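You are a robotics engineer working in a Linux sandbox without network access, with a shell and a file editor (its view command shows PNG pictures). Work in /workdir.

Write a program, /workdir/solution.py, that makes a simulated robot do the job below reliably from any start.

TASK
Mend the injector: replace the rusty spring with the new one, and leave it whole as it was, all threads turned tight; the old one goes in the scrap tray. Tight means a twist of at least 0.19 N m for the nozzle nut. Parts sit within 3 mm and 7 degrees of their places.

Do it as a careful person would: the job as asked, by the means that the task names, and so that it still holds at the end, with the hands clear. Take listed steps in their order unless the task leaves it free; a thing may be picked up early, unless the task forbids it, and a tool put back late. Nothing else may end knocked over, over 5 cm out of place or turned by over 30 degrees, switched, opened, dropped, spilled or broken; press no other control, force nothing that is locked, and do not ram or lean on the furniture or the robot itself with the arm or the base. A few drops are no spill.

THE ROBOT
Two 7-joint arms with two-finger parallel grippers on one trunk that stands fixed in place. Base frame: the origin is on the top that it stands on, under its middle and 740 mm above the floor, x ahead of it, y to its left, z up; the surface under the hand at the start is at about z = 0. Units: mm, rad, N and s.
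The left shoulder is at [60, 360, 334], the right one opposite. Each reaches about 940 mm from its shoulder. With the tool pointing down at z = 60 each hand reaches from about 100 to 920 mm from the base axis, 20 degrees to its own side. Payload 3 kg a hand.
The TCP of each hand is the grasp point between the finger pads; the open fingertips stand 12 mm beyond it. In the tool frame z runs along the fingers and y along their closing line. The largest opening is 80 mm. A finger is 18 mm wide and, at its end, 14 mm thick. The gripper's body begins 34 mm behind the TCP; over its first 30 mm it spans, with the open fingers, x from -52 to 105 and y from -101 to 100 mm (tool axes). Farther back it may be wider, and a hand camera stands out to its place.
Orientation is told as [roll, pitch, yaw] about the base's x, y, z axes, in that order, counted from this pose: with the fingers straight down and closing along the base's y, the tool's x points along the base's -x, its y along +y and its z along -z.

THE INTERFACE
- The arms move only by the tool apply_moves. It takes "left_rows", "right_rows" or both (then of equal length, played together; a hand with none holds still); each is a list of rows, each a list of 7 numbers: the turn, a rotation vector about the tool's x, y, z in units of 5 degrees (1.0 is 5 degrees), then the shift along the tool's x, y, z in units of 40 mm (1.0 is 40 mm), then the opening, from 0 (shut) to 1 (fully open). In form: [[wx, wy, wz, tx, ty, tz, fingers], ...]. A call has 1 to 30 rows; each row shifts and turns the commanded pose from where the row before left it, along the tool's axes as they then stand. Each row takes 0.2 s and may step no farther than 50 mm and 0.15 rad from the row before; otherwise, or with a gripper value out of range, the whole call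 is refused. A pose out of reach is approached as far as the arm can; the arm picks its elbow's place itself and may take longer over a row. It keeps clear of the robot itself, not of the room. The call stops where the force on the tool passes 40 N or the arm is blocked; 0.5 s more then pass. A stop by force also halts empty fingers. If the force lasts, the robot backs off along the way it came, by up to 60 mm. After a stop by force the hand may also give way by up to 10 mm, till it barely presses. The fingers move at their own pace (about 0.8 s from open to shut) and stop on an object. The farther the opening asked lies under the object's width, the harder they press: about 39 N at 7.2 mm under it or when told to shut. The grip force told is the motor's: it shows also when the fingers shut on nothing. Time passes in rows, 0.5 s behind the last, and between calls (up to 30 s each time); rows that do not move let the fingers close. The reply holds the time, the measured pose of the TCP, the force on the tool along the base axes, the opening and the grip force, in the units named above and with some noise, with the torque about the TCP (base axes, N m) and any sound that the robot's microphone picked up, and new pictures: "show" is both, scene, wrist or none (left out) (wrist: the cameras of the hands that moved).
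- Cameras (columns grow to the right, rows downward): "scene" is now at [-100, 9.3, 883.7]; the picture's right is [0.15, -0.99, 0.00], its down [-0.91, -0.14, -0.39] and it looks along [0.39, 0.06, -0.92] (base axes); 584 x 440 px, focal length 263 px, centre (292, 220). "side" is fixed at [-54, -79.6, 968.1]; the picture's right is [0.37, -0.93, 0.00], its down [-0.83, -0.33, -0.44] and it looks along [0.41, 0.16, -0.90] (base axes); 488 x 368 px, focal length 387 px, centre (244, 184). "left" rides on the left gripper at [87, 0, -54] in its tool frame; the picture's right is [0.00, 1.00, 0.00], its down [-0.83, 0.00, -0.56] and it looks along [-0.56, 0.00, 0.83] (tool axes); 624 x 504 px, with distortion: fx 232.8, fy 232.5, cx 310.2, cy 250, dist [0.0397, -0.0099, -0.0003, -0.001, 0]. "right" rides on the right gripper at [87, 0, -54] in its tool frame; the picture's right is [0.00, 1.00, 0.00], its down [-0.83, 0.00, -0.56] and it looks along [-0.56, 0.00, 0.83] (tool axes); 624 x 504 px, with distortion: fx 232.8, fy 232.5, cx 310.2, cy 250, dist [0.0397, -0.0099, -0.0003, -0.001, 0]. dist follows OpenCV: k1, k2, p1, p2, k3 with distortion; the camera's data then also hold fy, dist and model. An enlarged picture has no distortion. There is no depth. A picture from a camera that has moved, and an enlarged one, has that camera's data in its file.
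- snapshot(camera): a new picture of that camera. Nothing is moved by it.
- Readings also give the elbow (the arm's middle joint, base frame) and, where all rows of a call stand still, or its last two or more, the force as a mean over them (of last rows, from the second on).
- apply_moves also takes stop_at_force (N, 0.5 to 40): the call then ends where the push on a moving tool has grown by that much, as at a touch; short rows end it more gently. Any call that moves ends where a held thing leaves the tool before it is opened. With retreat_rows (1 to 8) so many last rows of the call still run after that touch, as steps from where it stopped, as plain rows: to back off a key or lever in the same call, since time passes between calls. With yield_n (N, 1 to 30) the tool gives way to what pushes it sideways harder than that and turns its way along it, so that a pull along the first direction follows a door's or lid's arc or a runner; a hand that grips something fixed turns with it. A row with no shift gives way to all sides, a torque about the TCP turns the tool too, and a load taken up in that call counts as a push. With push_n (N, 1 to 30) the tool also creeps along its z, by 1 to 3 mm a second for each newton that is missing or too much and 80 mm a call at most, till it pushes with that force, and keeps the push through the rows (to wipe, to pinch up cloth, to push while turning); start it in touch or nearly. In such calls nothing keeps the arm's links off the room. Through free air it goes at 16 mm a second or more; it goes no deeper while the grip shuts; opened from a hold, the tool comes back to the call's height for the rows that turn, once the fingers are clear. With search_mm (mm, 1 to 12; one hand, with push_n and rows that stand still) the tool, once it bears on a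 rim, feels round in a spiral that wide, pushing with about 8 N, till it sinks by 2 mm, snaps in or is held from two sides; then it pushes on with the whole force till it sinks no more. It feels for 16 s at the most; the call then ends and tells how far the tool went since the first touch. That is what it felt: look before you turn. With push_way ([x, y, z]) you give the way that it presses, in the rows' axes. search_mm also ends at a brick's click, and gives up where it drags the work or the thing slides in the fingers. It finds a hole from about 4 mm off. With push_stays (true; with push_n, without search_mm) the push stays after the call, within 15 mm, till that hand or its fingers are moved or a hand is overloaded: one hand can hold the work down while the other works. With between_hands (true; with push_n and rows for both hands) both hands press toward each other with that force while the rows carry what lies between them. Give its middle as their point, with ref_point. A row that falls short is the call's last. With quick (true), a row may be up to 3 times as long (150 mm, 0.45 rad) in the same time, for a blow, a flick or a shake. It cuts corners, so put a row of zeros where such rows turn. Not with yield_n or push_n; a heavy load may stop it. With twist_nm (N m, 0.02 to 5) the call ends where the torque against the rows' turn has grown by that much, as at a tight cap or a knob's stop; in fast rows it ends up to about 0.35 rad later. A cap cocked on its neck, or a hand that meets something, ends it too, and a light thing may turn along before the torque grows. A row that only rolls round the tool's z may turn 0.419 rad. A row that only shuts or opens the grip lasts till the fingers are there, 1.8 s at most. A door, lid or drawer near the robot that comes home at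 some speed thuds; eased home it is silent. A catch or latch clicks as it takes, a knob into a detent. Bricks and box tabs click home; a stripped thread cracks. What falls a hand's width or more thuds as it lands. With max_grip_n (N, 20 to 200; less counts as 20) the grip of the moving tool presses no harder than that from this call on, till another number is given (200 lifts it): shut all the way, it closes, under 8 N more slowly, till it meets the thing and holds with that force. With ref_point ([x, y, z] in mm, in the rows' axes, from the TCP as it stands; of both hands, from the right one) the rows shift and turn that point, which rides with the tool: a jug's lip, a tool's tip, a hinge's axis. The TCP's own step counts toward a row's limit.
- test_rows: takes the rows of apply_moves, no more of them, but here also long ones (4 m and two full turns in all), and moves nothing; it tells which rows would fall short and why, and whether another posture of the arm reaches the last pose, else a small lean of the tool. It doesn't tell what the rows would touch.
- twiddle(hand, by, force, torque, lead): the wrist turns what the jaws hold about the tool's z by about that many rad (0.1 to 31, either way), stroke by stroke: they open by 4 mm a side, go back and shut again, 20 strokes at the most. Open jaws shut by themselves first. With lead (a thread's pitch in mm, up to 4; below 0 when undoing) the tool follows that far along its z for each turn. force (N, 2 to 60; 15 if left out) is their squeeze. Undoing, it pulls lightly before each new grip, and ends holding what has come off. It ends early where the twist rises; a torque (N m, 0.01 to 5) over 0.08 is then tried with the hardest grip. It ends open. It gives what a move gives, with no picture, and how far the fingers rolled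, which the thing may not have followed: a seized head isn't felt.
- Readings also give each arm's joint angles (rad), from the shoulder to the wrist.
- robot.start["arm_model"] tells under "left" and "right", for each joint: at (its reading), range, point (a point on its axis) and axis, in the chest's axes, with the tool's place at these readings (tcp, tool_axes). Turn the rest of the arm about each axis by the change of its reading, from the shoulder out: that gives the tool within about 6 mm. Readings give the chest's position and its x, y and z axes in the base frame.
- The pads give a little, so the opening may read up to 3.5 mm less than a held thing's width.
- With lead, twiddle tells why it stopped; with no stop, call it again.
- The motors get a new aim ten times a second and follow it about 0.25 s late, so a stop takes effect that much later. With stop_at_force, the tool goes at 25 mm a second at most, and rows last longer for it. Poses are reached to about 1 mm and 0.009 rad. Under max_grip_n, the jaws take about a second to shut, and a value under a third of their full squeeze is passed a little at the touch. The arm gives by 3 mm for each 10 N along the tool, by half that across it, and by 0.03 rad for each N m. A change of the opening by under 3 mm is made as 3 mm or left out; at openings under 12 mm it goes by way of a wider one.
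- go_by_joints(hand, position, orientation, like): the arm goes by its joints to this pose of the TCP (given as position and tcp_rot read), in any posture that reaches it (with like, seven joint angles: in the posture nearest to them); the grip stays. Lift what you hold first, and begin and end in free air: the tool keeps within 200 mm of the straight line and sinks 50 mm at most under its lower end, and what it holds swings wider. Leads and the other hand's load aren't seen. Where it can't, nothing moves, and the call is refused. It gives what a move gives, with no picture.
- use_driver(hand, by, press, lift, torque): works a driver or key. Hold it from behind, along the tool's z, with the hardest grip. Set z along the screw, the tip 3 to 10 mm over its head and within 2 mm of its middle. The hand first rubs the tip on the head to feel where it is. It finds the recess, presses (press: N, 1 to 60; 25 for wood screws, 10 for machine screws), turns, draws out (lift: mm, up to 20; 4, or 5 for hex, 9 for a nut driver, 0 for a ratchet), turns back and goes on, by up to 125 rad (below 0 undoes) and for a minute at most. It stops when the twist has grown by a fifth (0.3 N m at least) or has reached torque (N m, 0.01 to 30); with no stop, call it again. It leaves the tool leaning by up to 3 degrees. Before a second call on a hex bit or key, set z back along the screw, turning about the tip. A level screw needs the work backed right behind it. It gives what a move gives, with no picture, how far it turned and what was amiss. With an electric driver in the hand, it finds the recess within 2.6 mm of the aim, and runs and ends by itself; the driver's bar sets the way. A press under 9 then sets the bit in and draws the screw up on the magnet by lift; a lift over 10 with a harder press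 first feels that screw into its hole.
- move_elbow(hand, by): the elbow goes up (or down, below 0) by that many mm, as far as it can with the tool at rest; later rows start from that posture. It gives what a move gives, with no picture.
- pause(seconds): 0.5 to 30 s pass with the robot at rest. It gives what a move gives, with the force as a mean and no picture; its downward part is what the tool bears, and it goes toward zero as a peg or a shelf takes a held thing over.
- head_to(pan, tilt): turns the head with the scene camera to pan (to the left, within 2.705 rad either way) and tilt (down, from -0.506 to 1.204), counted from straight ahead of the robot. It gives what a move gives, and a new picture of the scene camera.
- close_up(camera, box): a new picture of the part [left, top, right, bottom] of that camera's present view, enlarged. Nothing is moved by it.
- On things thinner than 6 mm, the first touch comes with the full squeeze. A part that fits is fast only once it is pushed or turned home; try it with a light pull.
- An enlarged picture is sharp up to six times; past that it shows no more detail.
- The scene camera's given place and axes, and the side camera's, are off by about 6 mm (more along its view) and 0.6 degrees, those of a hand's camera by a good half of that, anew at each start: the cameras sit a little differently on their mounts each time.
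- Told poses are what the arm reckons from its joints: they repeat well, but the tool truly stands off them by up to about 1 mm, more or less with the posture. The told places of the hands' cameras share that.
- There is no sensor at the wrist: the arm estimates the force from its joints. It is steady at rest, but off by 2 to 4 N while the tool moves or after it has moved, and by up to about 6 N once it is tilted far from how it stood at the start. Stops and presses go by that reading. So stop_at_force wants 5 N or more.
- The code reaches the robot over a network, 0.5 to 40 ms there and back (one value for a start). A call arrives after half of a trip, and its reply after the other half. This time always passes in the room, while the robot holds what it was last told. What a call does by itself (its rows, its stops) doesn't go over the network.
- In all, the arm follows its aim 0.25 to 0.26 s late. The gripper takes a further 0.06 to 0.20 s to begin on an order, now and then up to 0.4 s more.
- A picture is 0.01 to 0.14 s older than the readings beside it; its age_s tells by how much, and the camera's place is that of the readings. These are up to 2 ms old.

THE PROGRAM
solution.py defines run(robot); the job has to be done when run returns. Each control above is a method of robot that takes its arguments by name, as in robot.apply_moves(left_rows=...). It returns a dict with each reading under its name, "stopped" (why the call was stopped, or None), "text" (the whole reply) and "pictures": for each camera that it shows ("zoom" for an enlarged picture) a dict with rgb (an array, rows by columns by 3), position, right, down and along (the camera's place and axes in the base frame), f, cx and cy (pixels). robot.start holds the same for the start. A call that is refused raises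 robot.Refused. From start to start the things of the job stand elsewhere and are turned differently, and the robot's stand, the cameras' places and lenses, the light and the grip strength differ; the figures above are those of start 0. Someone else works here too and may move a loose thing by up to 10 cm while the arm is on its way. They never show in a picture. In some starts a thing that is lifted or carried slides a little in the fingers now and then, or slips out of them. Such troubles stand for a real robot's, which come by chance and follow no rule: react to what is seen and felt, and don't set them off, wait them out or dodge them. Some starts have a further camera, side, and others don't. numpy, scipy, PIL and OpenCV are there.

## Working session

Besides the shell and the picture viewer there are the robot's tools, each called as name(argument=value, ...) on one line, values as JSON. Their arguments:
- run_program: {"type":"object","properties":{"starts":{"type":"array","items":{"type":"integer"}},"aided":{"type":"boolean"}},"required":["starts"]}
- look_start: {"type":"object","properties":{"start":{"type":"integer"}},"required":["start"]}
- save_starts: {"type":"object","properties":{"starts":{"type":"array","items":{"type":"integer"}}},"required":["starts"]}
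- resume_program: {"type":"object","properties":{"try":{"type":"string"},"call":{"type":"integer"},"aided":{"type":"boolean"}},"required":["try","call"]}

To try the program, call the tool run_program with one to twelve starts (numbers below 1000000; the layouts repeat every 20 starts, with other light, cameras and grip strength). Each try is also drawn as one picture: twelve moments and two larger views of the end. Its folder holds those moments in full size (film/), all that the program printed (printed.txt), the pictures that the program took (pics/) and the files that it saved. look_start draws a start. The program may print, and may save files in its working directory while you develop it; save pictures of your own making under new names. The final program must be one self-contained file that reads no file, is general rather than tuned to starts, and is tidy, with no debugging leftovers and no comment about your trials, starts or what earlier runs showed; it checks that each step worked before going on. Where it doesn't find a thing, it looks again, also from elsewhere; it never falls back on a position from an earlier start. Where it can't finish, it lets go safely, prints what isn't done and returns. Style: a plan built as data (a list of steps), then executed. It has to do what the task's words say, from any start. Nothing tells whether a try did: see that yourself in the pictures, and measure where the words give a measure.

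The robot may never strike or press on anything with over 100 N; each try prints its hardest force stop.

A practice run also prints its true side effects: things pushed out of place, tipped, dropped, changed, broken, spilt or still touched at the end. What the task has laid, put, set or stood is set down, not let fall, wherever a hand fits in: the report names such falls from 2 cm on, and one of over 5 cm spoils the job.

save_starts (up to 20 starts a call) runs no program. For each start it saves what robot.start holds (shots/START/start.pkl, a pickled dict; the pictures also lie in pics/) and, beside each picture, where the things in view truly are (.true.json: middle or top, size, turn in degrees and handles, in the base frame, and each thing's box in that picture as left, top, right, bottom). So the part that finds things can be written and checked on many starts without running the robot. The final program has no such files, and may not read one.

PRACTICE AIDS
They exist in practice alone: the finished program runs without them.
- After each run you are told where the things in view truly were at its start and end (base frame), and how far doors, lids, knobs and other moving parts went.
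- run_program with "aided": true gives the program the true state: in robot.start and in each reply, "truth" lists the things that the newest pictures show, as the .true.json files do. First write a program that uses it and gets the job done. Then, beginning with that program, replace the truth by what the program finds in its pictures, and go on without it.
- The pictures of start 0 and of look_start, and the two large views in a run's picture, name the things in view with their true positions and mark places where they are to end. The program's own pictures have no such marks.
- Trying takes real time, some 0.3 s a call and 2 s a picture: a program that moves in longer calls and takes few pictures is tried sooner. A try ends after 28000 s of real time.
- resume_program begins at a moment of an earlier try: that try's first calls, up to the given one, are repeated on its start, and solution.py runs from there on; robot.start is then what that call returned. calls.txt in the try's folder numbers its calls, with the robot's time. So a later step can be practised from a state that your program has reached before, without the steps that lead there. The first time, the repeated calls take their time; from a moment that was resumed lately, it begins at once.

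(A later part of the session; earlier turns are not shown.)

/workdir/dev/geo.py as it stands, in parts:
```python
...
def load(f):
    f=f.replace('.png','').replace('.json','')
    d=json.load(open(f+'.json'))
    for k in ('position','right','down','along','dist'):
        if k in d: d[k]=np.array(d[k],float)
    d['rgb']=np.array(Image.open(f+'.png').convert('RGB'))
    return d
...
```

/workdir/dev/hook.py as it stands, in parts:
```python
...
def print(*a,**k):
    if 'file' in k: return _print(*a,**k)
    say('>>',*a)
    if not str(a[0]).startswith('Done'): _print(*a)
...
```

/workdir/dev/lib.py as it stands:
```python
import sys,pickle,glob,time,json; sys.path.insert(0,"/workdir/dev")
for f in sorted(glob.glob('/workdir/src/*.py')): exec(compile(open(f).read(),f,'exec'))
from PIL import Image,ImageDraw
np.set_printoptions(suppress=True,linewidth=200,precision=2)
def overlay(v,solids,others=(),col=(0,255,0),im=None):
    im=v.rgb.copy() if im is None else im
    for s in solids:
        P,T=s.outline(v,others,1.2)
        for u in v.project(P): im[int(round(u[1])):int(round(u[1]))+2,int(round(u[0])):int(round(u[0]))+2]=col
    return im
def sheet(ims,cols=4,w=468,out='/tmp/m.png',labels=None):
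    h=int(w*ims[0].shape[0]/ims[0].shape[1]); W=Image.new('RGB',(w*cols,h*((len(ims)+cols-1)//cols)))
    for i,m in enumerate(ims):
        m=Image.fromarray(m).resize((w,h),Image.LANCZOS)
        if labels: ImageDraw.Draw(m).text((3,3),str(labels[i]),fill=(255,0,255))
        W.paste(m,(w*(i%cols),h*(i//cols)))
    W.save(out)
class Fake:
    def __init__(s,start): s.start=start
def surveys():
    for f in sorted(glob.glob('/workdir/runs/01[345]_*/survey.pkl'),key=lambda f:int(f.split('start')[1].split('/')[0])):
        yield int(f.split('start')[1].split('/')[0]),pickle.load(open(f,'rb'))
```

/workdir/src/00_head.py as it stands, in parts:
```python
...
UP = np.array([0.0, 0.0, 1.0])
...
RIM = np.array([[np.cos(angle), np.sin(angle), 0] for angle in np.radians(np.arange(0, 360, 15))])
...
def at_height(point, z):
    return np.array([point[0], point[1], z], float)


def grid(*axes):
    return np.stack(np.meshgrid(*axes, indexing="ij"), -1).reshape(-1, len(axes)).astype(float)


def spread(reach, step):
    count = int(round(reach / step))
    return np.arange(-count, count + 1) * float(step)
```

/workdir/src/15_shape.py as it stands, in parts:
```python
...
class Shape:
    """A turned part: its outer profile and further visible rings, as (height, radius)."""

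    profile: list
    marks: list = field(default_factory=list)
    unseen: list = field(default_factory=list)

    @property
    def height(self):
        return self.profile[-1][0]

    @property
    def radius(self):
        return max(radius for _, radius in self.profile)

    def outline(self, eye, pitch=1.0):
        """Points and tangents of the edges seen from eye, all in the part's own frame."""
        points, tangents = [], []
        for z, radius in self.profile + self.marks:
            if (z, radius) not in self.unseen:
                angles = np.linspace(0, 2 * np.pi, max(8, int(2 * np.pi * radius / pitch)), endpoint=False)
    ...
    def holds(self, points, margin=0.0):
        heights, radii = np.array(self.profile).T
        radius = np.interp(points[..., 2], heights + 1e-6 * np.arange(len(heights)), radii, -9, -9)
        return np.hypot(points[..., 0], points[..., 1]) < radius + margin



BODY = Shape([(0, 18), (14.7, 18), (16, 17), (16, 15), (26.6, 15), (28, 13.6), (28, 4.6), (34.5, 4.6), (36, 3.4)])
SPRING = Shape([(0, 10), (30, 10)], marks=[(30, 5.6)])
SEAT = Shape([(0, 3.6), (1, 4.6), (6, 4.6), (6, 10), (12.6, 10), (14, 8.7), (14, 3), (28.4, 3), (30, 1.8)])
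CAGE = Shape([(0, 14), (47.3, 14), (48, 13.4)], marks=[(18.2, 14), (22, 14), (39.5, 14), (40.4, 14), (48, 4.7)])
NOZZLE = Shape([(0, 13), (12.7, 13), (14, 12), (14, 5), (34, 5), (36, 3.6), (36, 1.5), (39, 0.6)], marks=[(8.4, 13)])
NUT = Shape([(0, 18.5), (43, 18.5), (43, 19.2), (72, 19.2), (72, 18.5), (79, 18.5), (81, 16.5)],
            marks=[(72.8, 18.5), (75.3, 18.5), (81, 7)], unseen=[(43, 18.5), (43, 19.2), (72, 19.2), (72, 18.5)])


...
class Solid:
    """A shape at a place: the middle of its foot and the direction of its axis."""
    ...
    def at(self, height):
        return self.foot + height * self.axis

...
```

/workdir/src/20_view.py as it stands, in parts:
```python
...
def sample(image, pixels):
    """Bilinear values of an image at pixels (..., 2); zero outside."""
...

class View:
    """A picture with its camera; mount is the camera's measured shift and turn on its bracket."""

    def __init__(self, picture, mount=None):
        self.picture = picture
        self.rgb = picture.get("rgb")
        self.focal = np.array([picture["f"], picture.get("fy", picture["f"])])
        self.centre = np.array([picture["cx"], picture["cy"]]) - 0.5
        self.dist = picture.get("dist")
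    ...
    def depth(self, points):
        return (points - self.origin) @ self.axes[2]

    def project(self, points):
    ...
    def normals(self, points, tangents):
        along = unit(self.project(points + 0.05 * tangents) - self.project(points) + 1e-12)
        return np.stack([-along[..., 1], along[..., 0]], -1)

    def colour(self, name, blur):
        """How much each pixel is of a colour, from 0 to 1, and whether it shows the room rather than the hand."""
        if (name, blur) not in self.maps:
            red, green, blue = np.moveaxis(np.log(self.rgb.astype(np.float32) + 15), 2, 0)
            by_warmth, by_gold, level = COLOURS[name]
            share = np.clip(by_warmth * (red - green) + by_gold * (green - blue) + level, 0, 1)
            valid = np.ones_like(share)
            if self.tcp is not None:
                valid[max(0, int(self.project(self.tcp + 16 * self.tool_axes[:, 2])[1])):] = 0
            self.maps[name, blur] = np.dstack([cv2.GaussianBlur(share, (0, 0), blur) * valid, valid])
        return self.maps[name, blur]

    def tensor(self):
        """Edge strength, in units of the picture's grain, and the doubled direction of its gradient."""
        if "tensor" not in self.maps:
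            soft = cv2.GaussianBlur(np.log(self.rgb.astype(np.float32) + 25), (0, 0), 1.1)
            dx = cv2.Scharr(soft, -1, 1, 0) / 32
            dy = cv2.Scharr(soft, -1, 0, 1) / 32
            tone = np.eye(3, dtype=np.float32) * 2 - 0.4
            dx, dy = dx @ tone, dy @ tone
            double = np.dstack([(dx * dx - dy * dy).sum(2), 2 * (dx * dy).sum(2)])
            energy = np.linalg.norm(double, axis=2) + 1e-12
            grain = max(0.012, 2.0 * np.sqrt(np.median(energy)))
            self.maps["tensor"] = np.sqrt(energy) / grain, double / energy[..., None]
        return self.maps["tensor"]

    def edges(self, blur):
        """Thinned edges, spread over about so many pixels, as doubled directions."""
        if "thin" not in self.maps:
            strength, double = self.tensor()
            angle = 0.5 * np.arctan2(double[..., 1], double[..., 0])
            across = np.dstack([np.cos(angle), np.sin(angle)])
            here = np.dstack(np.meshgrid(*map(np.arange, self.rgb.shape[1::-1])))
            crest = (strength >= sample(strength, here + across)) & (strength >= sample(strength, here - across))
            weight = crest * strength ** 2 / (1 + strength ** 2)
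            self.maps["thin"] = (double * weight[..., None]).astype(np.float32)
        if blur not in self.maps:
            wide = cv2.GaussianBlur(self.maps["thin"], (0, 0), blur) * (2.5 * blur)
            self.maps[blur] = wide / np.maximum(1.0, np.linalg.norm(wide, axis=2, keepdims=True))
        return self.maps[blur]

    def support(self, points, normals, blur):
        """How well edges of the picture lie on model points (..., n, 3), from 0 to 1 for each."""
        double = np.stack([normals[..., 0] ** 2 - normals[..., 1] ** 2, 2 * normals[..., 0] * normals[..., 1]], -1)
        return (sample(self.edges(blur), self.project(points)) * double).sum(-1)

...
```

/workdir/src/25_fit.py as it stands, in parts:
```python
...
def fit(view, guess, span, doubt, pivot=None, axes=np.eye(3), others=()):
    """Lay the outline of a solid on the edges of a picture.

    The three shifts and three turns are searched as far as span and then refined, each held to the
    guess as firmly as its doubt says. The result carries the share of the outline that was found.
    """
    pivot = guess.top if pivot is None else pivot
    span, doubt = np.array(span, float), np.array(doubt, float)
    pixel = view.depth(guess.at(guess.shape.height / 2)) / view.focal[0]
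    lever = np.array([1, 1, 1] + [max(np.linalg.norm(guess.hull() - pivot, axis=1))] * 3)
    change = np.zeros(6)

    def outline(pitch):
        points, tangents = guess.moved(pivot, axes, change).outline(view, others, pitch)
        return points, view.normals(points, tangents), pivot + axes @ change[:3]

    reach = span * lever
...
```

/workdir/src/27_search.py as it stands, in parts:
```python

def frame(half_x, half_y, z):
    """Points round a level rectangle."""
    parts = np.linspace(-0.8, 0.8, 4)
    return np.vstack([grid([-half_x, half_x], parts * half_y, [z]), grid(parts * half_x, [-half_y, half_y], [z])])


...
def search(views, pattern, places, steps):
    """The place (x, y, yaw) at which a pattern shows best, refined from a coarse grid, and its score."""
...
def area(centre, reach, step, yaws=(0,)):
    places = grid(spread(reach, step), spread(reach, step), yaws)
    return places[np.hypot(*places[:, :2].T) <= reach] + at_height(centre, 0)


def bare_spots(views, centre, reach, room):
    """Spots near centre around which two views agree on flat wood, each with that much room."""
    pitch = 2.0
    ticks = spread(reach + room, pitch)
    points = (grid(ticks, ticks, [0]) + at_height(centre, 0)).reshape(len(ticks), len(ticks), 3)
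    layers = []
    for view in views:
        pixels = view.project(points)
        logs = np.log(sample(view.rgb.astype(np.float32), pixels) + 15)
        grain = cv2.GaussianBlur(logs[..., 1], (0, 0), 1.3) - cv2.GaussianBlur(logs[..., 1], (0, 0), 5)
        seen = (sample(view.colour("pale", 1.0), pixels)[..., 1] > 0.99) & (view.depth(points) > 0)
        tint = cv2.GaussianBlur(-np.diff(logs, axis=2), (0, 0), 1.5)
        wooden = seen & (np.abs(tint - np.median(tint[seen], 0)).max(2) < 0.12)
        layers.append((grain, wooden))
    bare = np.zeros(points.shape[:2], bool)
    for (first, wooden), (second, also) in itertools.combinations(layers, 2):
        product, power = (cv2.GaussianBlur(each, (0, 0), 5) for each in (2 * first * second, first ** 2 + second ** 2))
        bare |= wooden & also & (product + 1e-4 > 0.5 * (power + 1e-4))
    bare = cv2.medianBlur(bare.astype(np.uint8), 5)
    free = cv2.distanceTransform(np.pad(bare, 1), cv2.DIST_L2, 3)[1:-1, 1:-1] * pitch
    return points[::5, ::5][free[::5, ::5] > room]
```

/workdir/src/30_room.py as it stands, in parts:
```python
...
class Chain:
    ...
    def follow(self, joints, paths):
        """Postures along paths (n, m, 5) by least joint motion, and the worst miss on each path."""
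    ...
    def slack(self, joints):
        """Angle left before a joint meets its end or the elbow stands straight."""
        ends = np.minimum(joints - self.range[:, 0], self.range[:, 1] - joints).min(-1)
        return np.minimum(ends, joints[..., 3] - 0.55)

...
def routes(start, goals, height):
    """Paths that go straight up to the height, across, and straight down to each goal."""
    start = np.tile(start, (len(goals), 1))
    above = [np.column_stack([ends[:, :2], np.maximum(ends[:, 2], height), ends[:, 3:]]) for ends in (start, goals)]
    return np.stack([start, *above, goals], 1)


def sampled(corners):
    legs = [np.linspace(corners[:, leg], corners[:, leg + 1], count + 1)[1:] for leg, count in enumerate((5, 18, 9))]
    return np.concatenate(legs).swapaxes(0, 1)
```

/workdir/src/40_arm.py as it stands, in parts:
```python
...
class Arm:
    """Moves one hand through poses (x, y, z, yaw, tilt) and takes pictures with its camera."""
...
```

run_program(starts=[0,3,4,6,7,10,11,15], aided=true)

```text
start 0: the program ran to its end; ended at 253 s after 60 calls; force stops 0; side effects: none; picture: runs/019_start0/film.png
truly, at the start (base frame, mm): new spring middle [203.0, 97.0, 15.0], turned -98.0 degrees; nozzle nut middle [255.0, 80.0, 126.0], turned -90.0 degrees; scrap tray top [311.0, -98.0, 4.0], turned 152.0 degrees; leaflet middle [555.0, 79.0, 133.0], turned -86.0 degrees; carton middle [521.0, 456.0, 28.0], turned -88.0 degrees; carton middle [532.0, -281.0, 23.0], turned -93.0 degrees; grease tin middle [640.0, -268.0, 30.0], turned -89.0 degrees; cleaner spray can middle [623.0, 555.0, 100.0], turned -94.0 degrees; lapping tin middle [628.0, 467.0, 23.0], turned -91.0 degrees; scrap tray middle [311.0, -98.0, 14.0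], turned 152.0 degrees; carton middle [525.0, 559.0, 23.0], turned -95.0 degrees; carton middle [525.0, -390.0, 20.0], turned -95.0 degrees
truly, at the end (base frame, mm): new spring middle [172.0, 53.0, 10.0], turned 23.0 degrees; spring seat middle [255.0, 80.0, 135.0], turned -90.0 degrees; spring cage middle [255.0, 80.0, 120.0], turned -90.0 degrees; nozzle middle [267.0, 173.0, 20.0], turned -90.0 degrees; nozzle nut middle [185.0, 270.0, 19.0], turned -27.0 degrees; scrap tray top [311.0, -98.0, 4.0], turned 152.0 degrees; leaflet middle [555.0, 79.0, 133.0], turned -86.0 degrees; scrap tray middle [311.0, -98.0, 14.0], turned 152.0 degrees; carton middle [521.0, 456.0, 28.0], turned -88.0 degrees
nozzle nut z 203 d 108 went 175 to [-70 190  19] tilt 90
CRASH .blocks(), hover)
                     ~~~~~~~~~~~~~^^^^^^^^^^^^^^^^^^^^^^^^^^^^^^^^^^^^^^^^^^^^^^^^^^^^^^^^^^^^^^^^^^^^^^^
  File "solution.py", line 1210, in g
    r=f(self,*a,**k)
  File "solution.py", line 743, in plan
    raise Trouble("no free way there")
<run_path>.Trouble: no free way there

real 189 cpu 8

start 3: the program ran to its end; ended at 172 s after 33 calls; force stops 0; side effects: none; picture: runs/019_start3/film.png
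truly, at the start (base frame, mm): new spring middle [551.0, -229.0, 15.0], turned 8.0 degrees; nozzle middle [595.0, -130.0, 164.0], turned 90.0 degrees; nozzle nut middle [595.0, -130.0, 126.0], turned 90.0 degrees; scrap tray top [661.0, 150.0, 4.0], turned 121.0 degrees; scrap tray middle [661.0, 150.0, 14.0], turned 121.0 degrees; leaflet middle [334.0, -104.0, 133.0], turned 75.0 degrees
truly, at the end (base frame, mm): new spring middle [551.0, -229.0, 15.0], turned 8.0 degrees; spring cage middle [594.0, -131.0, 120.0], turned 101.0 degrees; nozzle middle [594.0, -130.0, 164.0], turned 101.0 degrees; nozzle nut middle [684.0, 69.0, 18.0], turned 120.0 degrees; scrap tray top [660.0, 152.0, 4.0], turned 120.0 degrees; scrap tray middle [660.0, 152.0, 14.0], turned 120.0 degrees; leaflet middle [334.0, -104.0, 133.0], turned 75.0 degrees
CRASH .blocks(), hover)
                     ~~~~~~~~~~~~~^^^^^^^^^^^^^^^^^^^^^^^^^^^^^^^^^^^^^^^^^^^^^^^^^^^^^^^^^^^^^^^^^^^^^^^
  File "solution.py", line 1210, in g
    r=f(self,*a,**k)
  File "solution.py", line 743, in plan
    raise Trouble("no free way there")
<run_path>.Trouble: no free way there

real 130 cpu 6

start 4: the program ran to its end; ended at 398 s after 138 calls; force stops 0; side effects: inj nut on the floor; inj spring old was dropped, not set down; inj nut was dropped, not set down; inj cage was dropped, not set down; inj nozzle was dropped, not set down; picture: runs/019_start4/film.png
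truly, at the start (base frame, mm): new spring middle [644.0, -13.0, 15.0], turned -103.0 degrees; nozzle middle [595.0, -130.0, 164.0], turned 90.0 degrees; nozzle nut middle [595.0, -130.0, 126.0], turned 90.0 degrees; scrap tray top [793.0, -12.0, 4.0], turned -36.0 degrees; leaflet middle [395.0, -164.0, 133.0], turned 75.0 degrees; scrap tray middle [793.0, -12.0, 14.0], turned -36.0 degrees
truly, at the end (base frame, mm): new spring middle [644.0, -7.0, 10.0], turned -159.0 degrees; spring cage middle [97.0, 49.0, 14.0], turned -167.0 degrees; nozzle middle [675.0, -76.0, 20.0], turned 125.0 degrees; nozzle nut middle [2571.0, -988.0, -721.0], turned -166.0 degrees; rusty spring middle [736.0, -97.0, 10.0], turned 147.0 degrees; scrap tray top [794.0, -12.0, 4.0], turned -37.0 degrees; scrap tray middle [794.0, -12.0, 14.0], turned -37.0 degrees; leaflet middle [366.0, -155.0, 133.0], turned 69.0 degrees; carton middle [318.0, 231.0, 23.0], turned 87.0 degrees
nozzle nut z 203 d 92 went 2148 to [1976 -857 -721] tilt 90
nozzle z 170 d 82 went 36 to [80 55 20] tilt 0
spring cage z 170 d 59 went 498 to [-498  180   14] tilt 90
spring seat z 146 d 53 went 30 to [102  23   8] tilt 115
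rusty spring z 124 d 40 went 81 to [141  34  10] tilt 90
new spring z 123 d 38 went 66 to [ 49 124  10] tilt 90
real 265 cpu 19

start 6: the program ran to its end; ended at 234 s after 56 calls; force stops 0; side effects: none; picture: runs/019_start6/film.png
truly, at the start (base frame, mm): new spring middle [336.0, -70.0, 15.0], turned -74.0 degrees; nozzle middle [305.0, 30.0, 164.0], turned -90.0 degrees; nozzle nut middle [305.0, 30.0, 126.0], turned -90.0 degrees; scrap tray top [155.0, -59.0, 4.0], turned -124.0 degrees; carton middle [582.0, -331.0, 23.0], turned -93.0 degrees; grease tin middle [690.0, -317.0, 30.0], turned -89.0 degrees; carton middle [575.0, -440.0, 20.0], turned -95.0 degrees; cleaner spray can middle [673.0, 505.0, 100.0], turned -94.0 degrees; carton middle [571.0, 406.0, 28.0], turned -88.0 degrees; paraffin tin middle [586.0, -542.0, 48.0], turned -88.0 degrees; lapping tin middle [678.0, 417.0, 23.0], turned -91.0 degrees; leaflet middle [519.0, -20.0, 133.0], turned -97.0 degrees
truly, at the end (base frame, mm): new spring middle [336.0, -70.0, 15.0], turned -74.0 degrees; spring seat middle [305.0, 30.0, 135.0], turned -90.0 degrees; spring cage middle [305.0, 30.0, 120.0], turned -90.0 degrees; nozzle middle [122.0, -86.0, 14.0], turned 67.0 degrees; nozzle nut middle [189.0, 163.0, 19.0], turned 171.0 degrees; scrap tray top [154.0, -59.0, 4.0], turned -124.0 degrees; scrap tray middle [154.0, -59.0, 14.0], turned -124.0 degrees; leaflet middle [519.0, -20.0, 133.0], turned -97.0 degrees
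nozzle nut z 203 d 96 went 163 to [-116  133   19] tilt 90
CRASH .blocks(), hover)
                     ~~~~~~~~~~~~~^^^^^^^^^^^^^^^^^^^^^^^^^^^^^^^^^^^^^^^^^^^^^^^^^^^^^^^^^^^^^^^^^^^^^^^
  File "solution.py", line 1210, in g
    r=f(self,*a,**k)
  File "solution.py", line 743, in plan
    raise Trouble("no free way there")
<run_path>.Trouble: no free way there

real 163 cpu 8

start 7: the program ran to its end; ended at 219 s after 49 calls; force stops 0; side effects: none; picture: runs/019_start7/film.png
truly, at the start (base frame, mm): new spring middle [617.0, 44.0, 15.0], turned -22.0 degrees; nozzle middle [595.0, -130.0, 164.0], turned 90.0 degrees; nozzle nut middle [595.0, -130.0, 126.0], turned 90.0 degrees; scrap tray top [727.0, -188.0, 4.0], turned 95.0 degrees; leaflet middle [336.0, -184.0, 133.0], turned 83.0 degrees
truly, at the end (base frame, mm): new spring middle [617.0, 44.0, 15.0], turned -22.0 degrees; spring seat middle [595.0, -130.0, 135.0], turned 94.0 degrees; spring cage middle [595.0, -130.0, 120.0], turned 88.0 degrees; nozzle middle [535.0, -264.0, 10.0], turned 179.0 degrees; nozzle nut middle [425.0, -213.0, 19.0], turned 157.0 degrees; scrap tray top [727.0, -188.0, 4.0], turned 95.0 degrees; scrap tray middle [727.0, -188.0, 14.0], turned 95.0 degrees; leaflet middle [301.0, -184.0, 133.0], turned 84.0 degrees
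nozzle nut z 203 d 29 went 133 to [-170  -83   19] tilt 90
nozzle trouble the nozzle is not to be seen
real 165 cpu 8

start 10: the program ran to its end; ended at 580 s after 49 calls; force stops 0; side effects: none; picture: runs/019_start10/film.png
truly, at the start (base frame, mm): new spring middle [261.0, 40.0, 15.0], turned 51.0 degrees; nozzle middle [305.0, 130.0, 164.0], turned -90.0 degrees; nozzle nut middle [305.0, 130.0, 126.0], turned -90.0 degrees; scrap tray top [273.0, -106.0, 4.0], turned -72.0 degrees; leaflet middle [558.0, 157.0, 133.0], turned -101.0 degrees; carton middle [571.0, 506.0, 28.0], turned -88.0 degrees; cleaner spray can middle [673.0, 605.0, 100.0], turned -94.0 degrees; carton middle [575.0, 609.0, 23.0], turned -95.0 degrees; lapping tin middle [678.0, 517.0, 23.0], turned -91.0 degrees
truly, at the end (base frame, mm): new spring middle [261.0, 40.0, 15.0], turned 51.0 degrees; nozzle middle [305.0, 129.0, 164.0], turned -87.0 degrees; nozzle nut middle [305.0, 130.0, 132.0], turned -68.0 degrees; scrap tray top [273.0, -106.0, 4.0], turned -72.0 degrees; leaflet middle [558.0, 157.0, 133.0], turned -101.0 degrees; scrap tray middle [273.0, -106.0, 14.0], turned -72.0 degrees
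nozzle nut trouble the nozzle nut does not come off
real 411 cpu 7

start 11: the program ran to its end; ended at 240 s after 37 calls; force stops 0; side effects: none; picture: runs/019_start11/film.png
truly, at the start (base frame, mm): new spring middle [719.0, -77.0, 15.0], turned -63.0 degrees; nozzle middle [595.0, -130.0, 164.0], turned 90.0 degrees; nozzle nut middle [595.0, -130.0, 126.0], turned 90.0 degrees; scrap tray top [703.0, -199.0, 4.0], turned 100.0 degrees; carton middle [329.0, -506.0, 28.0], turned 92.0 degrees; leaflet middle [329.0, -98.0, 133.0], turned 95.0 degrees
truly, at the end (base frame, mm): new spring middle [719.0, -77.0, 15.0], turned -63.0 degrees; spring cage middle [595.0, -130.0, 120.0], turned 90.0 degrees; nozzle middle [595.0, -130.0, 164.0], turned 90.0 degrees; nozzle nut middle [547.0, -341.0, 19.0], turned -155.0 degrees; scrap tray top [716.0, -201.0, 4.0], turned 105.0 degrees; scrap tray middle [716.0, -201.0, 14.0], turned 105.0 degrees; leaflet middle [329.0, -98.0, 133.0], turned 95.0 degrees
CRASH .blocks(), hover)
                     ~~~~~~~~~~~~~^^^^^^^^^^^^^^^^^^^^^^^^^^^^^^^^^^^^^^^^^^^^^^^^^^^^^^^^^^^^^^^^^^^^^^^
  File "solution.py", line 1210, in g
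    r=f(self,*a,**k)
  File "solution.py", line 743, in plan
    raise Trouble("no free way there")
<run_path>.Trouble: no free way there

real 181 cpu 6

start 15: the program ran to its end; ended at 349 s after 113 calls; force stops 0; side effects: inj spring old was dropped, not set down; inj nut was dropped, not set down; inj nozzle was dropped, not set down; inj cage was dropped, not set down; picture: runs/019_start15/film.png
truly, at the start (base frame, mm): new spring middle [291.0, -100.0, 15.0], turned -122.0 degrees; nozzle middle [305.0, 30.0, 164.0], turned -90.0 degrees; nozzle nut middle [305.0, 30.0, 126.0], turned -90.0 degrees; scrap tray top [189.0, 40.0, 4.0], turned 98.0 degrees; leaflet middle [567.0, -26.0, 133.0], turned -95.0 degrees; carton middle [571.0, 406.0, 28.0], turned -88.0 degrees; cleaner spray can middle [673.0, 505.0, 100.0], turned -94.0 degrees; lapping tin middle [678.0, 417.0, 23.0], turned -91.0 degrees; carton middle [582.0, -331.0, 23.0], turned -93.0 degrees; carton middle [575.0, 510.0, 23.0], turned -95.0 degrees; grease tin middle [690.0, -317.0, 30.0], turned -89.0 degrees
truly, at the end (base frame, mm): new spring middle [291.0, -100.0, 15.0], turned -122.0 degrees; spring seat middle [379.0, -3.0, 13.0], turned -76.0 degrees; spring cage middle [254.0, 79.0, 24.0], turned -90.0 degrees; nozzle middle [388.0, -33.0, 20.0], turned -94.0 degrees; nozzle nut middle [391.0, 52.0, 19.0], turned 111.0 degrees; rusty spring middle [259.0, 18.0, 15.0], turned -82.0 degrees; scrap tray top [189.0, 40.0, 4.0], turned 98.0 degrees; scrap tray middle [189.0, 40.0, 14.0], turned 98.0 degrees; leaflet middle [567.0, -26.0, 133.0], turned -95.0 degrees
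nozzle nut z 202 d 45 went 18 to [86 22 19] tilt 90
nozzle z 170 d 103 went 42 to [ 73 -54  20] tilt 0
spring cage z 170 d 77 went 38 to [-51  49  24] tilt 0
spring seat z 146 d 32 went 26 to [ 74 -33  13] tilt 45
CRASH .blocks(), hover)
                     ~~~~~~~~~~~~~^^^^^^^^^^^^^^^^^^^^^^^^^^^^^^^^^^^^^^^^^^^^^^^^^^^^^^^^^^^^^^^^^^^^^^^
  File "solution.py", line 1210, in g
    r=f(self,*a,**k)
  File "solution.py", line 743, in plan
    raise Trouble("no free way there")
<run_path>.Trouble: no free way there

real 236 cpu 13
```

```bash
cd /workdir && grep -E "twiddle|nut_height" runs/019_start10/log.txt | cut -c1-300; grep -hE "twiddle" runs/019_start{0,3,4,6,7,11,15}/log.txt | cut -c1-12,70-300; tail -22 runs/019_start3/log.txt | grep -v "^  File\|^    " | cut -c1-250;  grep -E "left the tool" runs/019*/log.txt | cut -c1-200
```

```text
[24 117s]   twiddle {'hand': 'right', 'by': -31, 'force': 30, 'lead': -1.25} [304.5, 130.4, 161.0] F [-0.4, -1.3, -0.1] M [0.04, -0.09, -0.13] gap 56.8 ['fingers rolled: -17.122', 'strokes: 7']
[25 117s]    fit#6 nut_height nozzle nut 0.80 [304.  130.3  89.4] moved [-0.4  0.1  4.4] lean 0.1 ERR [-1.   0.2 -0.1] 0
[28 194s]   twiddle {'hand': 'right', 'by': -31, 'force': 30, 'lead': -1.25} [304.4, 129.5, 165.5] F [-1.1, -1.8, 0.0] M [-0.09, -0.13, -0.21] gap 56.8 ['fingers rolled: -17.104', 'strokes: 6']
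[29 194s]    fit#7 nut_height nozzle nut 0.80 [303.5 129.9  91.5] moved [-0.9 -0.3  2.1] lean 0.0 ERR [-1.5 -0.1  0. ] 0
[32 271s]   twiddle {'hand': 'right', 'by': -31, 'force': 30, 'lead': -1.25} [303.6, 129.8, 165.8] F [-0.8, -1.6, -0.1] M [0.0, 0.05, -0.14] gap 56.8 ['fingers rolled: -17.104', 'strokes: 6']
[33 271s]    fit#8 nut_height nozzle nut 0.80 [303.6 129.9  91.5] moved [-0.8 -0.3 -0. ] lean 0.1 ERR [-1.4 -0.1 -0. ] 0
[36 348s]   twiddle {'hand': 'right', 'by': -31, 'force': 30, 'lead': -1.25} [303.8, 129.5, 165.5] F [0.9, 0.0, -1.3] M [-0.09, 0.08, -0.11] gap 57.1 ['fingers rolled: -17.104', 'strokes: 6']
[37 348s]    fit#9 nut_height nozzle nut 0.81 [303.4 129.9  91.5] moved [-0.9 -0.2  0. ] lean 0.1 ERR [-1.5 -0.1  0. ] 0
[40 426s]   twiddle {'hand': 'right', 'by': -31, 'force': 30, 'lead': -1.25} [303.6, 130.3, 166.0] F [1.4, -3.0, -2.1] M [0.26, 0.03, 0.01] gap 56.0 ['fingers rolled: -17.104', 'strokes: 6']
[41 426s]    fit#10 nut_height nozzle nut 0.80 [303.7 130.1  91.6] moved [-0.7 -0.1  0.1] lean 0.1 ERR [-1.3  0.1  0.1] 0
[44 503s]   twiddle {'hand': 'right', 'by': -31, 'force': 30, 'lead': -1.25} [304.1, 130.0, 166.1] F [-1.0, -1.6, 0.3] M [-0.01, -0.1, -0.06] gap 56.8 ['fingers rolled: -17.104', 'strokes: 6']
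[45 503s]    fit#11 nut_height nozzle nut 0.80 [303.5 130.   91.5] moved [-0.9 -0.2 -0.1] lean 0.1 ERR [-1.5 -0.   0. ] 0
[48 580s]   twiddle {'hand': 'right', 'by': -31, 'force': 30, 'lead': -1.25} [304.4, 129.6, 166.9] F [-0.9, -2.6, -0.7] M [0.33, -0.1, 0.03] gap 57.1 ['fingers rolled: -17.104', 'strokes: 6']
[49 580s]    fit#12 nut_height nozzle nut 0.80 [303.5 130.1  91.6] moved [-0.9 -0.1  0.1] lean 0.1 ERR [-1.5 -0.   0.1] 0
[24 103s]    -1.25} [254.8, 79.7, 158.3] F [2.7, 0.7, 0.2] M [-0.2, 0.34, 0.04] gap 56.6 ['fingers rolled: -13.282', 'strokes: 6']
[28 178s]    -1.25} [254.2, 79.6, 161.0] F [0.9, 0.7, 0.2] M [-0.09, 0.04, -0.15] gap 56.9 ['fingers rolled: -17.104', 'strokes: 6']
[32 196s]    -1.25} [254.9, 79.7, 165.3] F [-0.5, 2.2, -4.4] M [-0.42, -0.13, -0.01] gap 36.9 ['fingers rolled: -4.538', 'strokes: 2', 'stopped: it has come off its thread and is still held']
[24 115s]    -1.25} [595.2, -129.5, 159.6] F [1.2, -0.5, -1.0] M [0.07, 0.09, 0.01] gap 56.3 ['fingers rolled: -16.947', 'strokes: 7']
[28 160s]    -1.25} [594.8, -130.8, 165.1] F [1.4, -1.2, -3.3] M [0.05, 0.14, -0.01] gap 36.6 ['fingers rolled: -10.647', 'strokes: 4', 'stopped: it has come off its thread and is still held']
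[24 116s]    -1.25} [595.0, -130.6, 159.0] F [-0.8, 1.0, 0.8] M [0.1, -0.05, -0.07] gap 56.5 ['fingers rolled: -16.947', 'strokes: 7']
[28 162s]    -1.25} [594.4, -131.0, 165.3] F [0.8, 1.2, -2.3] M [-0.1, 0.17, -0.16] gap 36.5 ['fingers rolled: -10.647', 'strokes: 4', 'stopped: it has come off its thread and is still held']
[24 104s]    -1.25} [304.8, 30.1, 157.8] F [0.7, -0.6, 0.0] M [0.05, -0.04, -0.01] gap 56.7 ['fingers rolled: -13.282', 'strokes: 6']
[28 178s]    -1.25} [304.9, 29.2, 165.0] F [0.4, 1.1, -2.5] M [-0.04, -0.07, -0.07] gap 37.0 ['fingers rolled: -16.406', 'strokes: 6', 'stopped: it has come off its thread and is still held']
[24 117s]    -1.25} [595.1, -130.0, 158.6] F [0.2, -0.5, -0.1] M [0.09, 0.07, 0.29] gap 56.6 ['fingers rolled: -16.947', 'strokes: 7']
[28 177s]    -1.25} [594.7, -130.0, 165.2] F [-0.9, -0.9, -3.0] M [0.04, -0.1, -0.11] gap 35.8 ['fingers rolled: -13.788', 'strokes: 5', 'stopped: it has come off its thread and is still held']
[24 105s]    -1.25} [594.9, -130.1, 158.9] F [-3.0, 0.0, 0.0] M [0.1, -0.22, 0.08] gap 56.8 ['fingers rolled: -13.806', 'strokes: 6']
[28 181s]    -1.25} [594.7, -129.2, 162.9] F [-1.1, 1.8, 0.0] M [-0.12, -0.06, 0.08] gap 56.3 ['fingers rolled: -16.93', 'strokes: 6']
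[32 228s]    -1.25} [594.1, -129.8, 164.6] F [-1.1, 1.8, -3.2] M [-0.08, -0.04, -0.04] gap 37.0 ['fingers rolled: -10.647', 'strokes: 4', 'stopped: it has come off its thread and is still held']
[24 103s]    -1.25} [305.3, 30.3, 158.4] F [-0.9, 0.5, -0.3] M [-0.04, -0.12, 0.01] gap 57.0 ['fingers rolled: -13.282', 'strokes: 6']
[28 176s]    -1.25} [305.1, 30.3, 164.9] F [-0.7, 0.4, -3.7] M [0.12, 0.14, 0.02] gap 35.9 ['fingers rolled: -16.406', 'strokes: 6', 'stopped: it has come off its thread and is still held']
[29 161s]   apply_moves {'max_grip_n': 40} [594.8, -130.7, 165.0] F [1.4, -1.2, -3.3] M [0.04, 0.13, 0.0] gap 36.6 []
[30 166s]   apply_moves {'stop_at_force': 20} [594.5, -130.7, 274.2] F [0.5, 0.5, -2.0] M [-0.09, 0.05, 0.13] gap 36.6 []
[31 166s]    fit#7 sight_held nozzle nut 0.81 [ 594.8 -130.6  204.3] moved [ 0.7 -0.7 -0.2] lean 0.0 ERR [-0.3  0.5 -0.2] 0
[31 166s]    fit#8 sight_held nozzle nut 0.82 [ 594.8 -130.7  204.2] moved [ 0.7 -0.8 -0.2] lean 0.0 ERR [-0.3  0.5 -0.3] 0
[31 166s]   sight_held (array([-0.7,  0.8, 70.2]), array([ 0.3, -0.2]), True)
[32 169s]   apply_moves {} [700.6, -111.2, 274.7] F [0.5, -0.5, -0.2] M [-0.08, 0.11, 0.08] gap 46.6 ['heard: thud']
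[33 172s] Traceback (most recent call last):
<run_path>.Trouble: no free way there
```

```bash
cd /workdir && for s in 0 6 15; do grep -E "plan|apply_moves \{\}" runs/019_start$s/log.txt | grep -v "^  " | cut -c1-230 | (head -1; tail -3); done; cat > /tmp/t1.py <<'E'
exec(open('/workdir/dev/lib.py').read())
st=pickle.load(open('shots/6/start.pkl','rb')); a=Arm(Fake(st),'right'); ch=a.chain
import re
L=[l for l in open('runs/019_start6/log.txt') if 'plan (' in l]
def parse(l): 
    g=eval(re.search(r'array\((\[.*?\])\)',l).group(1)); return np.array(g),np.array(eval(re.search(r"'end': (\[.*?\])",l).group(1)))
goal=parse(L[0])[0]; pose,q=parse(L[-1])
paths=sampled(routes(pose,goal[None],350)); P,m=ch.follow(q,paths); print(m,ch.slack(P)); print(P[0,::3])
E
python3 /tmp/t1.py
```

```text
[5 9s]   plan (array([232.8,  62.4, 350. ,  -7.3,   0. ]), {'cost': 4.02, 'height': 350.0, 'cross': 43.28, 'arrive': 43.28, 'slack': 0.7, 'end': [0.7, -0.32, 0.45, 2.33, 0.15, 1.1, 1.19]})
[5 9s]   plan (array([280.2,  22.8, 350. , -14.9,   0. ]), {'cost': 3.92, 'height': 350.0, 'cross': 59.85, 'arrive': 59.85, 'slack': 0.62, 'end': [0.38, -0.41, 0.61, 2.37, 0.26, 1.12, 1.1]})
[5 9s]   plan (array([289.8,  25.2, 350. , -15.8,   0. ]), {'cost': 4.07, 'height': 350.0, 'cross': 76.14, 'arrive': 76.14, 'slack': 0.68, 'end': [0.54, -0.35, 0.46, 2.36, 0.17, 1.11, 1.17]})
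[0.] [[0.53 0.56 0.61 0.66 0.73 0.72 0.72 0.72 0.72 0.72 0.72 0.72 0.72 0.72 0.71 0.71 0.71 0.71 0.71 0.71 0.71 0.71 0.71 0.71 0.71 0.71 0.71 0.71 0.71 0.71 0.71 0.71]]
[[-0.02 -0.08  1.04  2.51  0.11  0.68 -1.13]
 [ 0.06 -0.38  0.9   2.37  0.35  1.04 -1.32]
 [ 0.03 -0.46  0.89  2.31  0.39  1.16 -1.1 ]
 [-0.04 -0.52  0.94  2.32  0.45  1.19 -0.75]
 [-0.1  -0.59  0.99  2.32  0.52  1.22 -0.42]
 [-0.16 -0.66  1.03  2.32  0.59  1.26 -0.08]
 [-0.21 -0.75  1.06  2.32  0.66  1.31  0.25]
 [-0.26 -0.83  1.08  2.32  0.73  1.37  0.59]
 [-0.28 -0.86  1.08  2.32  0.75  1.38  0.7 ]
 [-0.28 -0.86  1.08  2.32  0.75  1.38  0.7 ]
 [-0.28 -0.86  1.08  2.32  0.75  1.38  0.7 ]]
```

```bash
cd /workdir
python3 - <<'E'
p='/workdir/src/15_shape.py'; s=open(p).read()
s=s.replace('''    """A turned part: its outer profile and further visible rings, as (height, radius)."""

    profile: list
    marks: list = field(default_factory=list)
    unseen: list = field(default_factory=list)
''','''    """A turned part: its outer profile and further visible rings, as (height, radius), and the leans it can rest at."""

    profile: list
    marks: list = field(default_factory=list)
    unseen: list = field(default_factory=list)
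    rests: tuple = (0, 90, 180)
''')
s=s.replace('''< radius + margin



BODY''','''< radius + margin

    def resting(self, place):
        """The ways in which it can stand or lie with its middle over a place."""
        for lean in np.radians(self.rests):
            sink = min((z - self.height / 2) * np.cos(lean) - radius * np.sin(lean) for z, radius in self.profile)
            for bearing in RIM if np.sin(lean) > 0.1 else RIM[:1]:
                axis = np.sin(lean) * bearing + np.cos(lean) * UP
                yield Solid(self, place - sink * UP - self.height / 2 * axis, axis)


BODY''')
s=s.replace("marks=[(30, 5.6)])","marks=[(0, 5.6), (30, 5.6)], rests=(0, 90))")
s=s.replace("(28.4, 3), (30, 1.8)])","(28.4, 3), (30, 1.8)],\n             rests=(0, 44, 90, 114))")
s=s.replace("(39, 0.6)], marks=[(8.4, 13)])","(39, 0.6)],\n               marks=[(8.4, 13)], rests=(0, 90, 111))")
s=s.replace('''    @property
    def top(self):''','''    @property
    def middle(self):
        return self.at(self.shape.height / 2)

    @property
    def top(self):''')
open(p,'w').write(s)

p='/workdir/src/25_fit.py'; s=open(p).read()
s=s.replace("view.depth(guess.at(guess.shape.height / 2))","view.depth(guess.middle)")
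s+='''

def recognise(views, shape, place):
    """The way of resting near a place that agrees best with two views."""
    shifts = area(np.zeros(2), 18, 1.5)
    guesses = []
    for guess in shape.resting(place):
        scores = np.zeros(len(shifts))
        for view in views:
            points, tangents = guess.outline(view, pitch=2.0)
            if len(points):
                blur = max(1.5, round(1.1 * view.focal[0] / view.depth(place)))
                scores += view.support(points + shifts[:, None], view.normals(points, tangents), blur).mean(1)
        guesses.append(Solid(shape, guess.foot + shifts[scores.argmax()], guess.axis, scores.max()))
    found = []
    for guess in sorted(guesses, key=lambda solid: -solid.score)[:6]:
        scores = []
        for view in views + views:
            guess = fit(view, guess, [2, 2, 0, 0, 0, 0], [2, 2, 0.5, 0.03, 0.03, 0.15], guess.middle)
            scores.append(guess.score)
        found.append(Solid(shape, guess.foot, guess.axis, np.mean(scores[len(views):])))
    return max(found, key=lambda solid: solid.score)
'''
open(p,'w').write(s)

p='/workdir/src/27_search.py'; s=open(p).read()
i=s.index('def bare_spots')
s=s[:i]+'''def bench_grid(centre, reach):
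    ticks = spread(reach, MAP_PITCH)
    return (grid(ticks, ticks, [0]) + at_height(centre, 0)).reshape(len(ticks), len(ticks), 3)


def smooth(image, size):
    return cv2.GaussianBlur(image, (0, 0), size)


def bare_spots(views, centre, reach, room):
    """Spots near centre around which two views agree on flat wood, each with that much room."""
    points = bench_grid(centre, reach + room)
    layers = []
    for view in views:
        logs, seen = view.laid_on(points)
        tint = smooth(-np.diff(logs, axis=2), 1.5)
        wooden = seen & (np.abs(tint - np.median(tint[seen], 0)).max(2) < 0.12)
        layers.append((smooth(logs[..., 1], 1.3) - smooth(logs[..., 1], 5), wooden))
    bare = np.zeros(points.shape[:2], bool)
    for (first, wooden), (second, also) in itertools.combinations(layers, 2):
        product, power = smooth(2 * first * second, 5), smooth(first ** 2 + second ** 2, 5)
        bare |= wooden & also & (product + 1e-4 > 0.5 * (power + 1e-4))
    bare = cv2.medianBlur(bare.astype(np.uint8), 5)
    free = cv2.distanceTransform(np.pad(bare, 1), cv2.DIST_L2, 3)[1:-1, 1:-1] * MAP_PITCH
    return points[::5, ::5][free[::5, ::5] > room]


def changed_places(before, after, centre, known, count):
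    """Places where pairs of views from the same pose differ most, apart from the known hulls."""
    points = bench_grid(centre, 640)
    total, weight = np.zeros((2, *points.shape[:2]))
    for old, new in zip(before, after):
        (old_logs, old_seen), (new_logs, new_seen) = old.laid_on(points), new.laid_on(points, known)
        seen = old_seen & new_seen
        change = (new_logs - old_logs) * seen[..., None]
        change = smooth(change, 1.2) - smooth(change, 12)
        size = np.abs(change[..., 1]) + 2.5 * np.abs(np.diff(change, axis=2)).sum(2)
        total += np.sqrt(np.minimum(size, 1.0)) * seen
        weight += seen
    scores = smooth(total / np.maximum(weight + 0.4, 1.0), 4)
    places = []
    for _ in range(count):
        places.append(points.reshape(-1, 3)[scores.argmax()])
        scores[np.linalg.norm(points - places[-1], axis=2) < 32] = 0
    return places
'''
open(p,'w').write(s)

p='/workdir/src/20_view.py'; s=open(p).read()
s=s.replace('''            valid = np.ones_like(share)
            if self.tcp is not None:
                valid[max(0, int(self.project(self.tcp + 16 * self.tool_axes[:, 2])[1])):] = 0
            self.maps[name, blur] = np.dstack([cv2.GaussianBlur(share, (0, 0), blur) * valid, valid])
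        return self.maps[name, blur]
''','''            valid = self.room_mask()
            self.maps[name, blur] = np.dstack([smooth(share, blur) * valid, valid])
        return self.maps[name, blur]

    def room_mask(self):
        valid = np.ones(self.rgb.shape[:2], np.float32)
        if self.tcp is not None:
            valid[max(0, int(self.project(self.tcp + 16 * self.tool_axes[:, 2])[1])):] = 0
        return valid

    def laid_on(self, points, hulls=()):
        """The logarithm of the colour at points of the bench, and whether they are in sight beside the hulls."""
        valid = self.room_mask()
        for hull in hulls:
            cv2.fillConvexPoly(valid, cv2.convexHull(self.project(hull).round().astype(np.int32)), 0)
        pixels = self.project(points)
        return np.log(sample(self.rgb.astype(np.float32), pixels) + 15), (sample(valid, pixels) > 0.99) & (self.depth(points) > 0)
''')
s=s.replace("soft = cv2.GaussianBlur(np.log(self.rgb.astype(np.float32) + 25), (0, 0), 1.1)","soft = smooth(np.log(self.rgb.astype(np.float32) + 25), 1.1)")
s=s.replace('wide = cv2.GaussianBlur(self.maps["thin"], (0, 0), blur)','wide = smooth(self.maps["thin"], blur)')
s=s.replace('''class View:''','''def smooth(image, size):
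    return cv2.GaussianBlur(image, (0, 0), size)


class View:''')
open(p,'w').write(s)
p='/workdir/src/27_search.py'; s=open(p).read()
s=s.replace('''def smooth(image, size):
    return cv2.GaussianBlur(image, (0, 0), size)


''','').replace("\n\ndef frame(","\n\nMAP_PITCH = 2.0\n\n\ndef frame(",1)
open(p,'w').write(s)
E
cat >> dev/lib.py <<'E'
def dec(d):
    v=View.__new__(View); v.__dict__.update(d); v.maps={}; v.rgb=cv2.imdecode(d['picture']['rgb'],1); return v
SH={'nozzle nut':NUT,'nozzle':NOZZLE,'spring cage':CAGE,'spring seat':SEAT,'new spring':SPRING,'rusty spring':SPRING,'body':BODY}
E
cat > dev/t_seek.py <<'E'
exec(open('/workdir/dev/lib.py').read())
ims=[];labs=[]
for f in sorted(glob.glob(sys.argv[1])):
    o=pickle.load(open(f,'rb')); refs=[dec(v) for v in o['refs']]; c=o['solids']['body']
    known=[Solid(NUT,at_height(c,70)).hull(4),Solid(NUT,at_height(c,105)).hull(4),Solid(SPRING,o['solids']['new spring']).hull(6)]
    for d in o['drops']:
        t=d['truth'].get(d['name'])
        if not t: continue
        t0=time.time(); P=changed_places(refs,[dec(v) for v in d['views']],c,known,6); dist=[np.hypot(*(p-t['centre'])[:2]) for p in P]; k=int(np.argmin(dist)); t1=time.time()
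        known.append(np.array(t['centre'])+np.vstack([RIM*(SH[d['name']].height/2+8)+h*UP for h in(-t['centre'][2],t['centre'][2])]))
        s=f"{f.split('/')[1][4:]} {d['name']} rank {k} off {dist[k]:.0f}"
        if len(d['zooms'])==2:
            V=[dec(v) for v in d['zooms']]; r=recognise(V,SH[d['name']],at_height(d['rough'],0))
            s+=f" | {r.score:.2f} err {(r.middle-t['centre']).round(1)} lean {r.lean:.0f}/{t['tilt']} {t1-t0:.1f}s {time.time()-t1:.1f}s"
            wrong=[round(recognise(V,x,at_height(d['rough'],0)).score,2) for x in(SEAT,SPRING,NOZZLE,CAGE) if x is not SH[d['name']]] if len(sys.argv)>2 else ''
            s+=f' {wrong}'; ims+=[overlay(v,[r]) for v in V]; labs+=[d['name']]*2
        print(s)
sheet(ims[:24],6,312,labels=labs)
E
python3 dev/t_seek.py 'runs/019*/drops.pkl' w
```

```text
start0 nozzle nut rank 4 off 16 | 0.69 err [ 0.2  0.6 -0.5] lean 90/90 0.5s 1.3s [np.float64(0.22), np.float64(0.47), np.float64(0.24), np.float64(0.3)]
start15 nozzle nut rank 0 off 20 | 0.52 err [-1.2  1.5 -0.7] lean 91/90 0.6s 1.6s [np.float64(0.27), np.float64(0.28), np.float64(0.25), np.float64(0.24)]
start15 nozzle rank 0 off 1 | 0.78 err [-0.5 -0.2 -1.2] lean 0/0 0.5s 1.5s [np.float64(0.24), np.float64(0.29), np.float64(0.13)]
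start15 spring cage rank 0 off 8 | 0.81 err [-0.1 -0.8  0.6] lean 0/0 0.6s 1.5s [np.float64(0.21), np.float64(0.3), np.float64(0.18)]
start15 spring seat rank 1 off 163 | 0.57 err [-0.1  0.1  0.3] lean 44/45 0.5s 1.4s [np.float64(0.19), np.float64(0.28), np.float64(0.15)]
start4 nozzle nut rank 2 off 2266
start4 nozzle rank 3 off 203 | 0.77 err [ 0.9  0.3 -1.1] lean 0/0 0.5s 1.3s [np.float64(0.27), np.float64(0.28), np.float64(0.23)]
start4 spring cage rank 5 off 379
start4 spring seat rank 2 off 220 | 0.58 err [-0.4  0.5 -0.4] lean 116/115 0.5s 1.5s [np.float64(0.15), np.float64(0.18), np.float64(0.15)]
start4 rusty spring rank 3 off 260 | 0.61 err [ 0.1 -0.8 -0.5] lean 90/90 0.6s 0.8s [np.float64(0.25), np.float64(0.21), np.float64(0.17)]
start4 new spring rank 2 off 167 | 0.61 err [ 1.  -0.  -0.6] lean 90/90 0.6s 0.8s [np.float64(0.23), np.float64(0.23), np.float64(0.16)]
start6 nozzle nut rank 1 off 16 | 0.46 err [ 0.5  0.1 -1. ] lean 91/90 0.5s 1.5s [np.float64(0.18), np.float64(0.28), np.float64(0.15), np.float64(0.15)]
start7 nozzle nut rank 5 off 48 | 0.36 err [ 2.2 -0.5  0.2] lean 90/90 0.5s 1.6s [np.float64(0.19), np.float64(0.23), np.float64(0.2), np.float64(0.29)]
```

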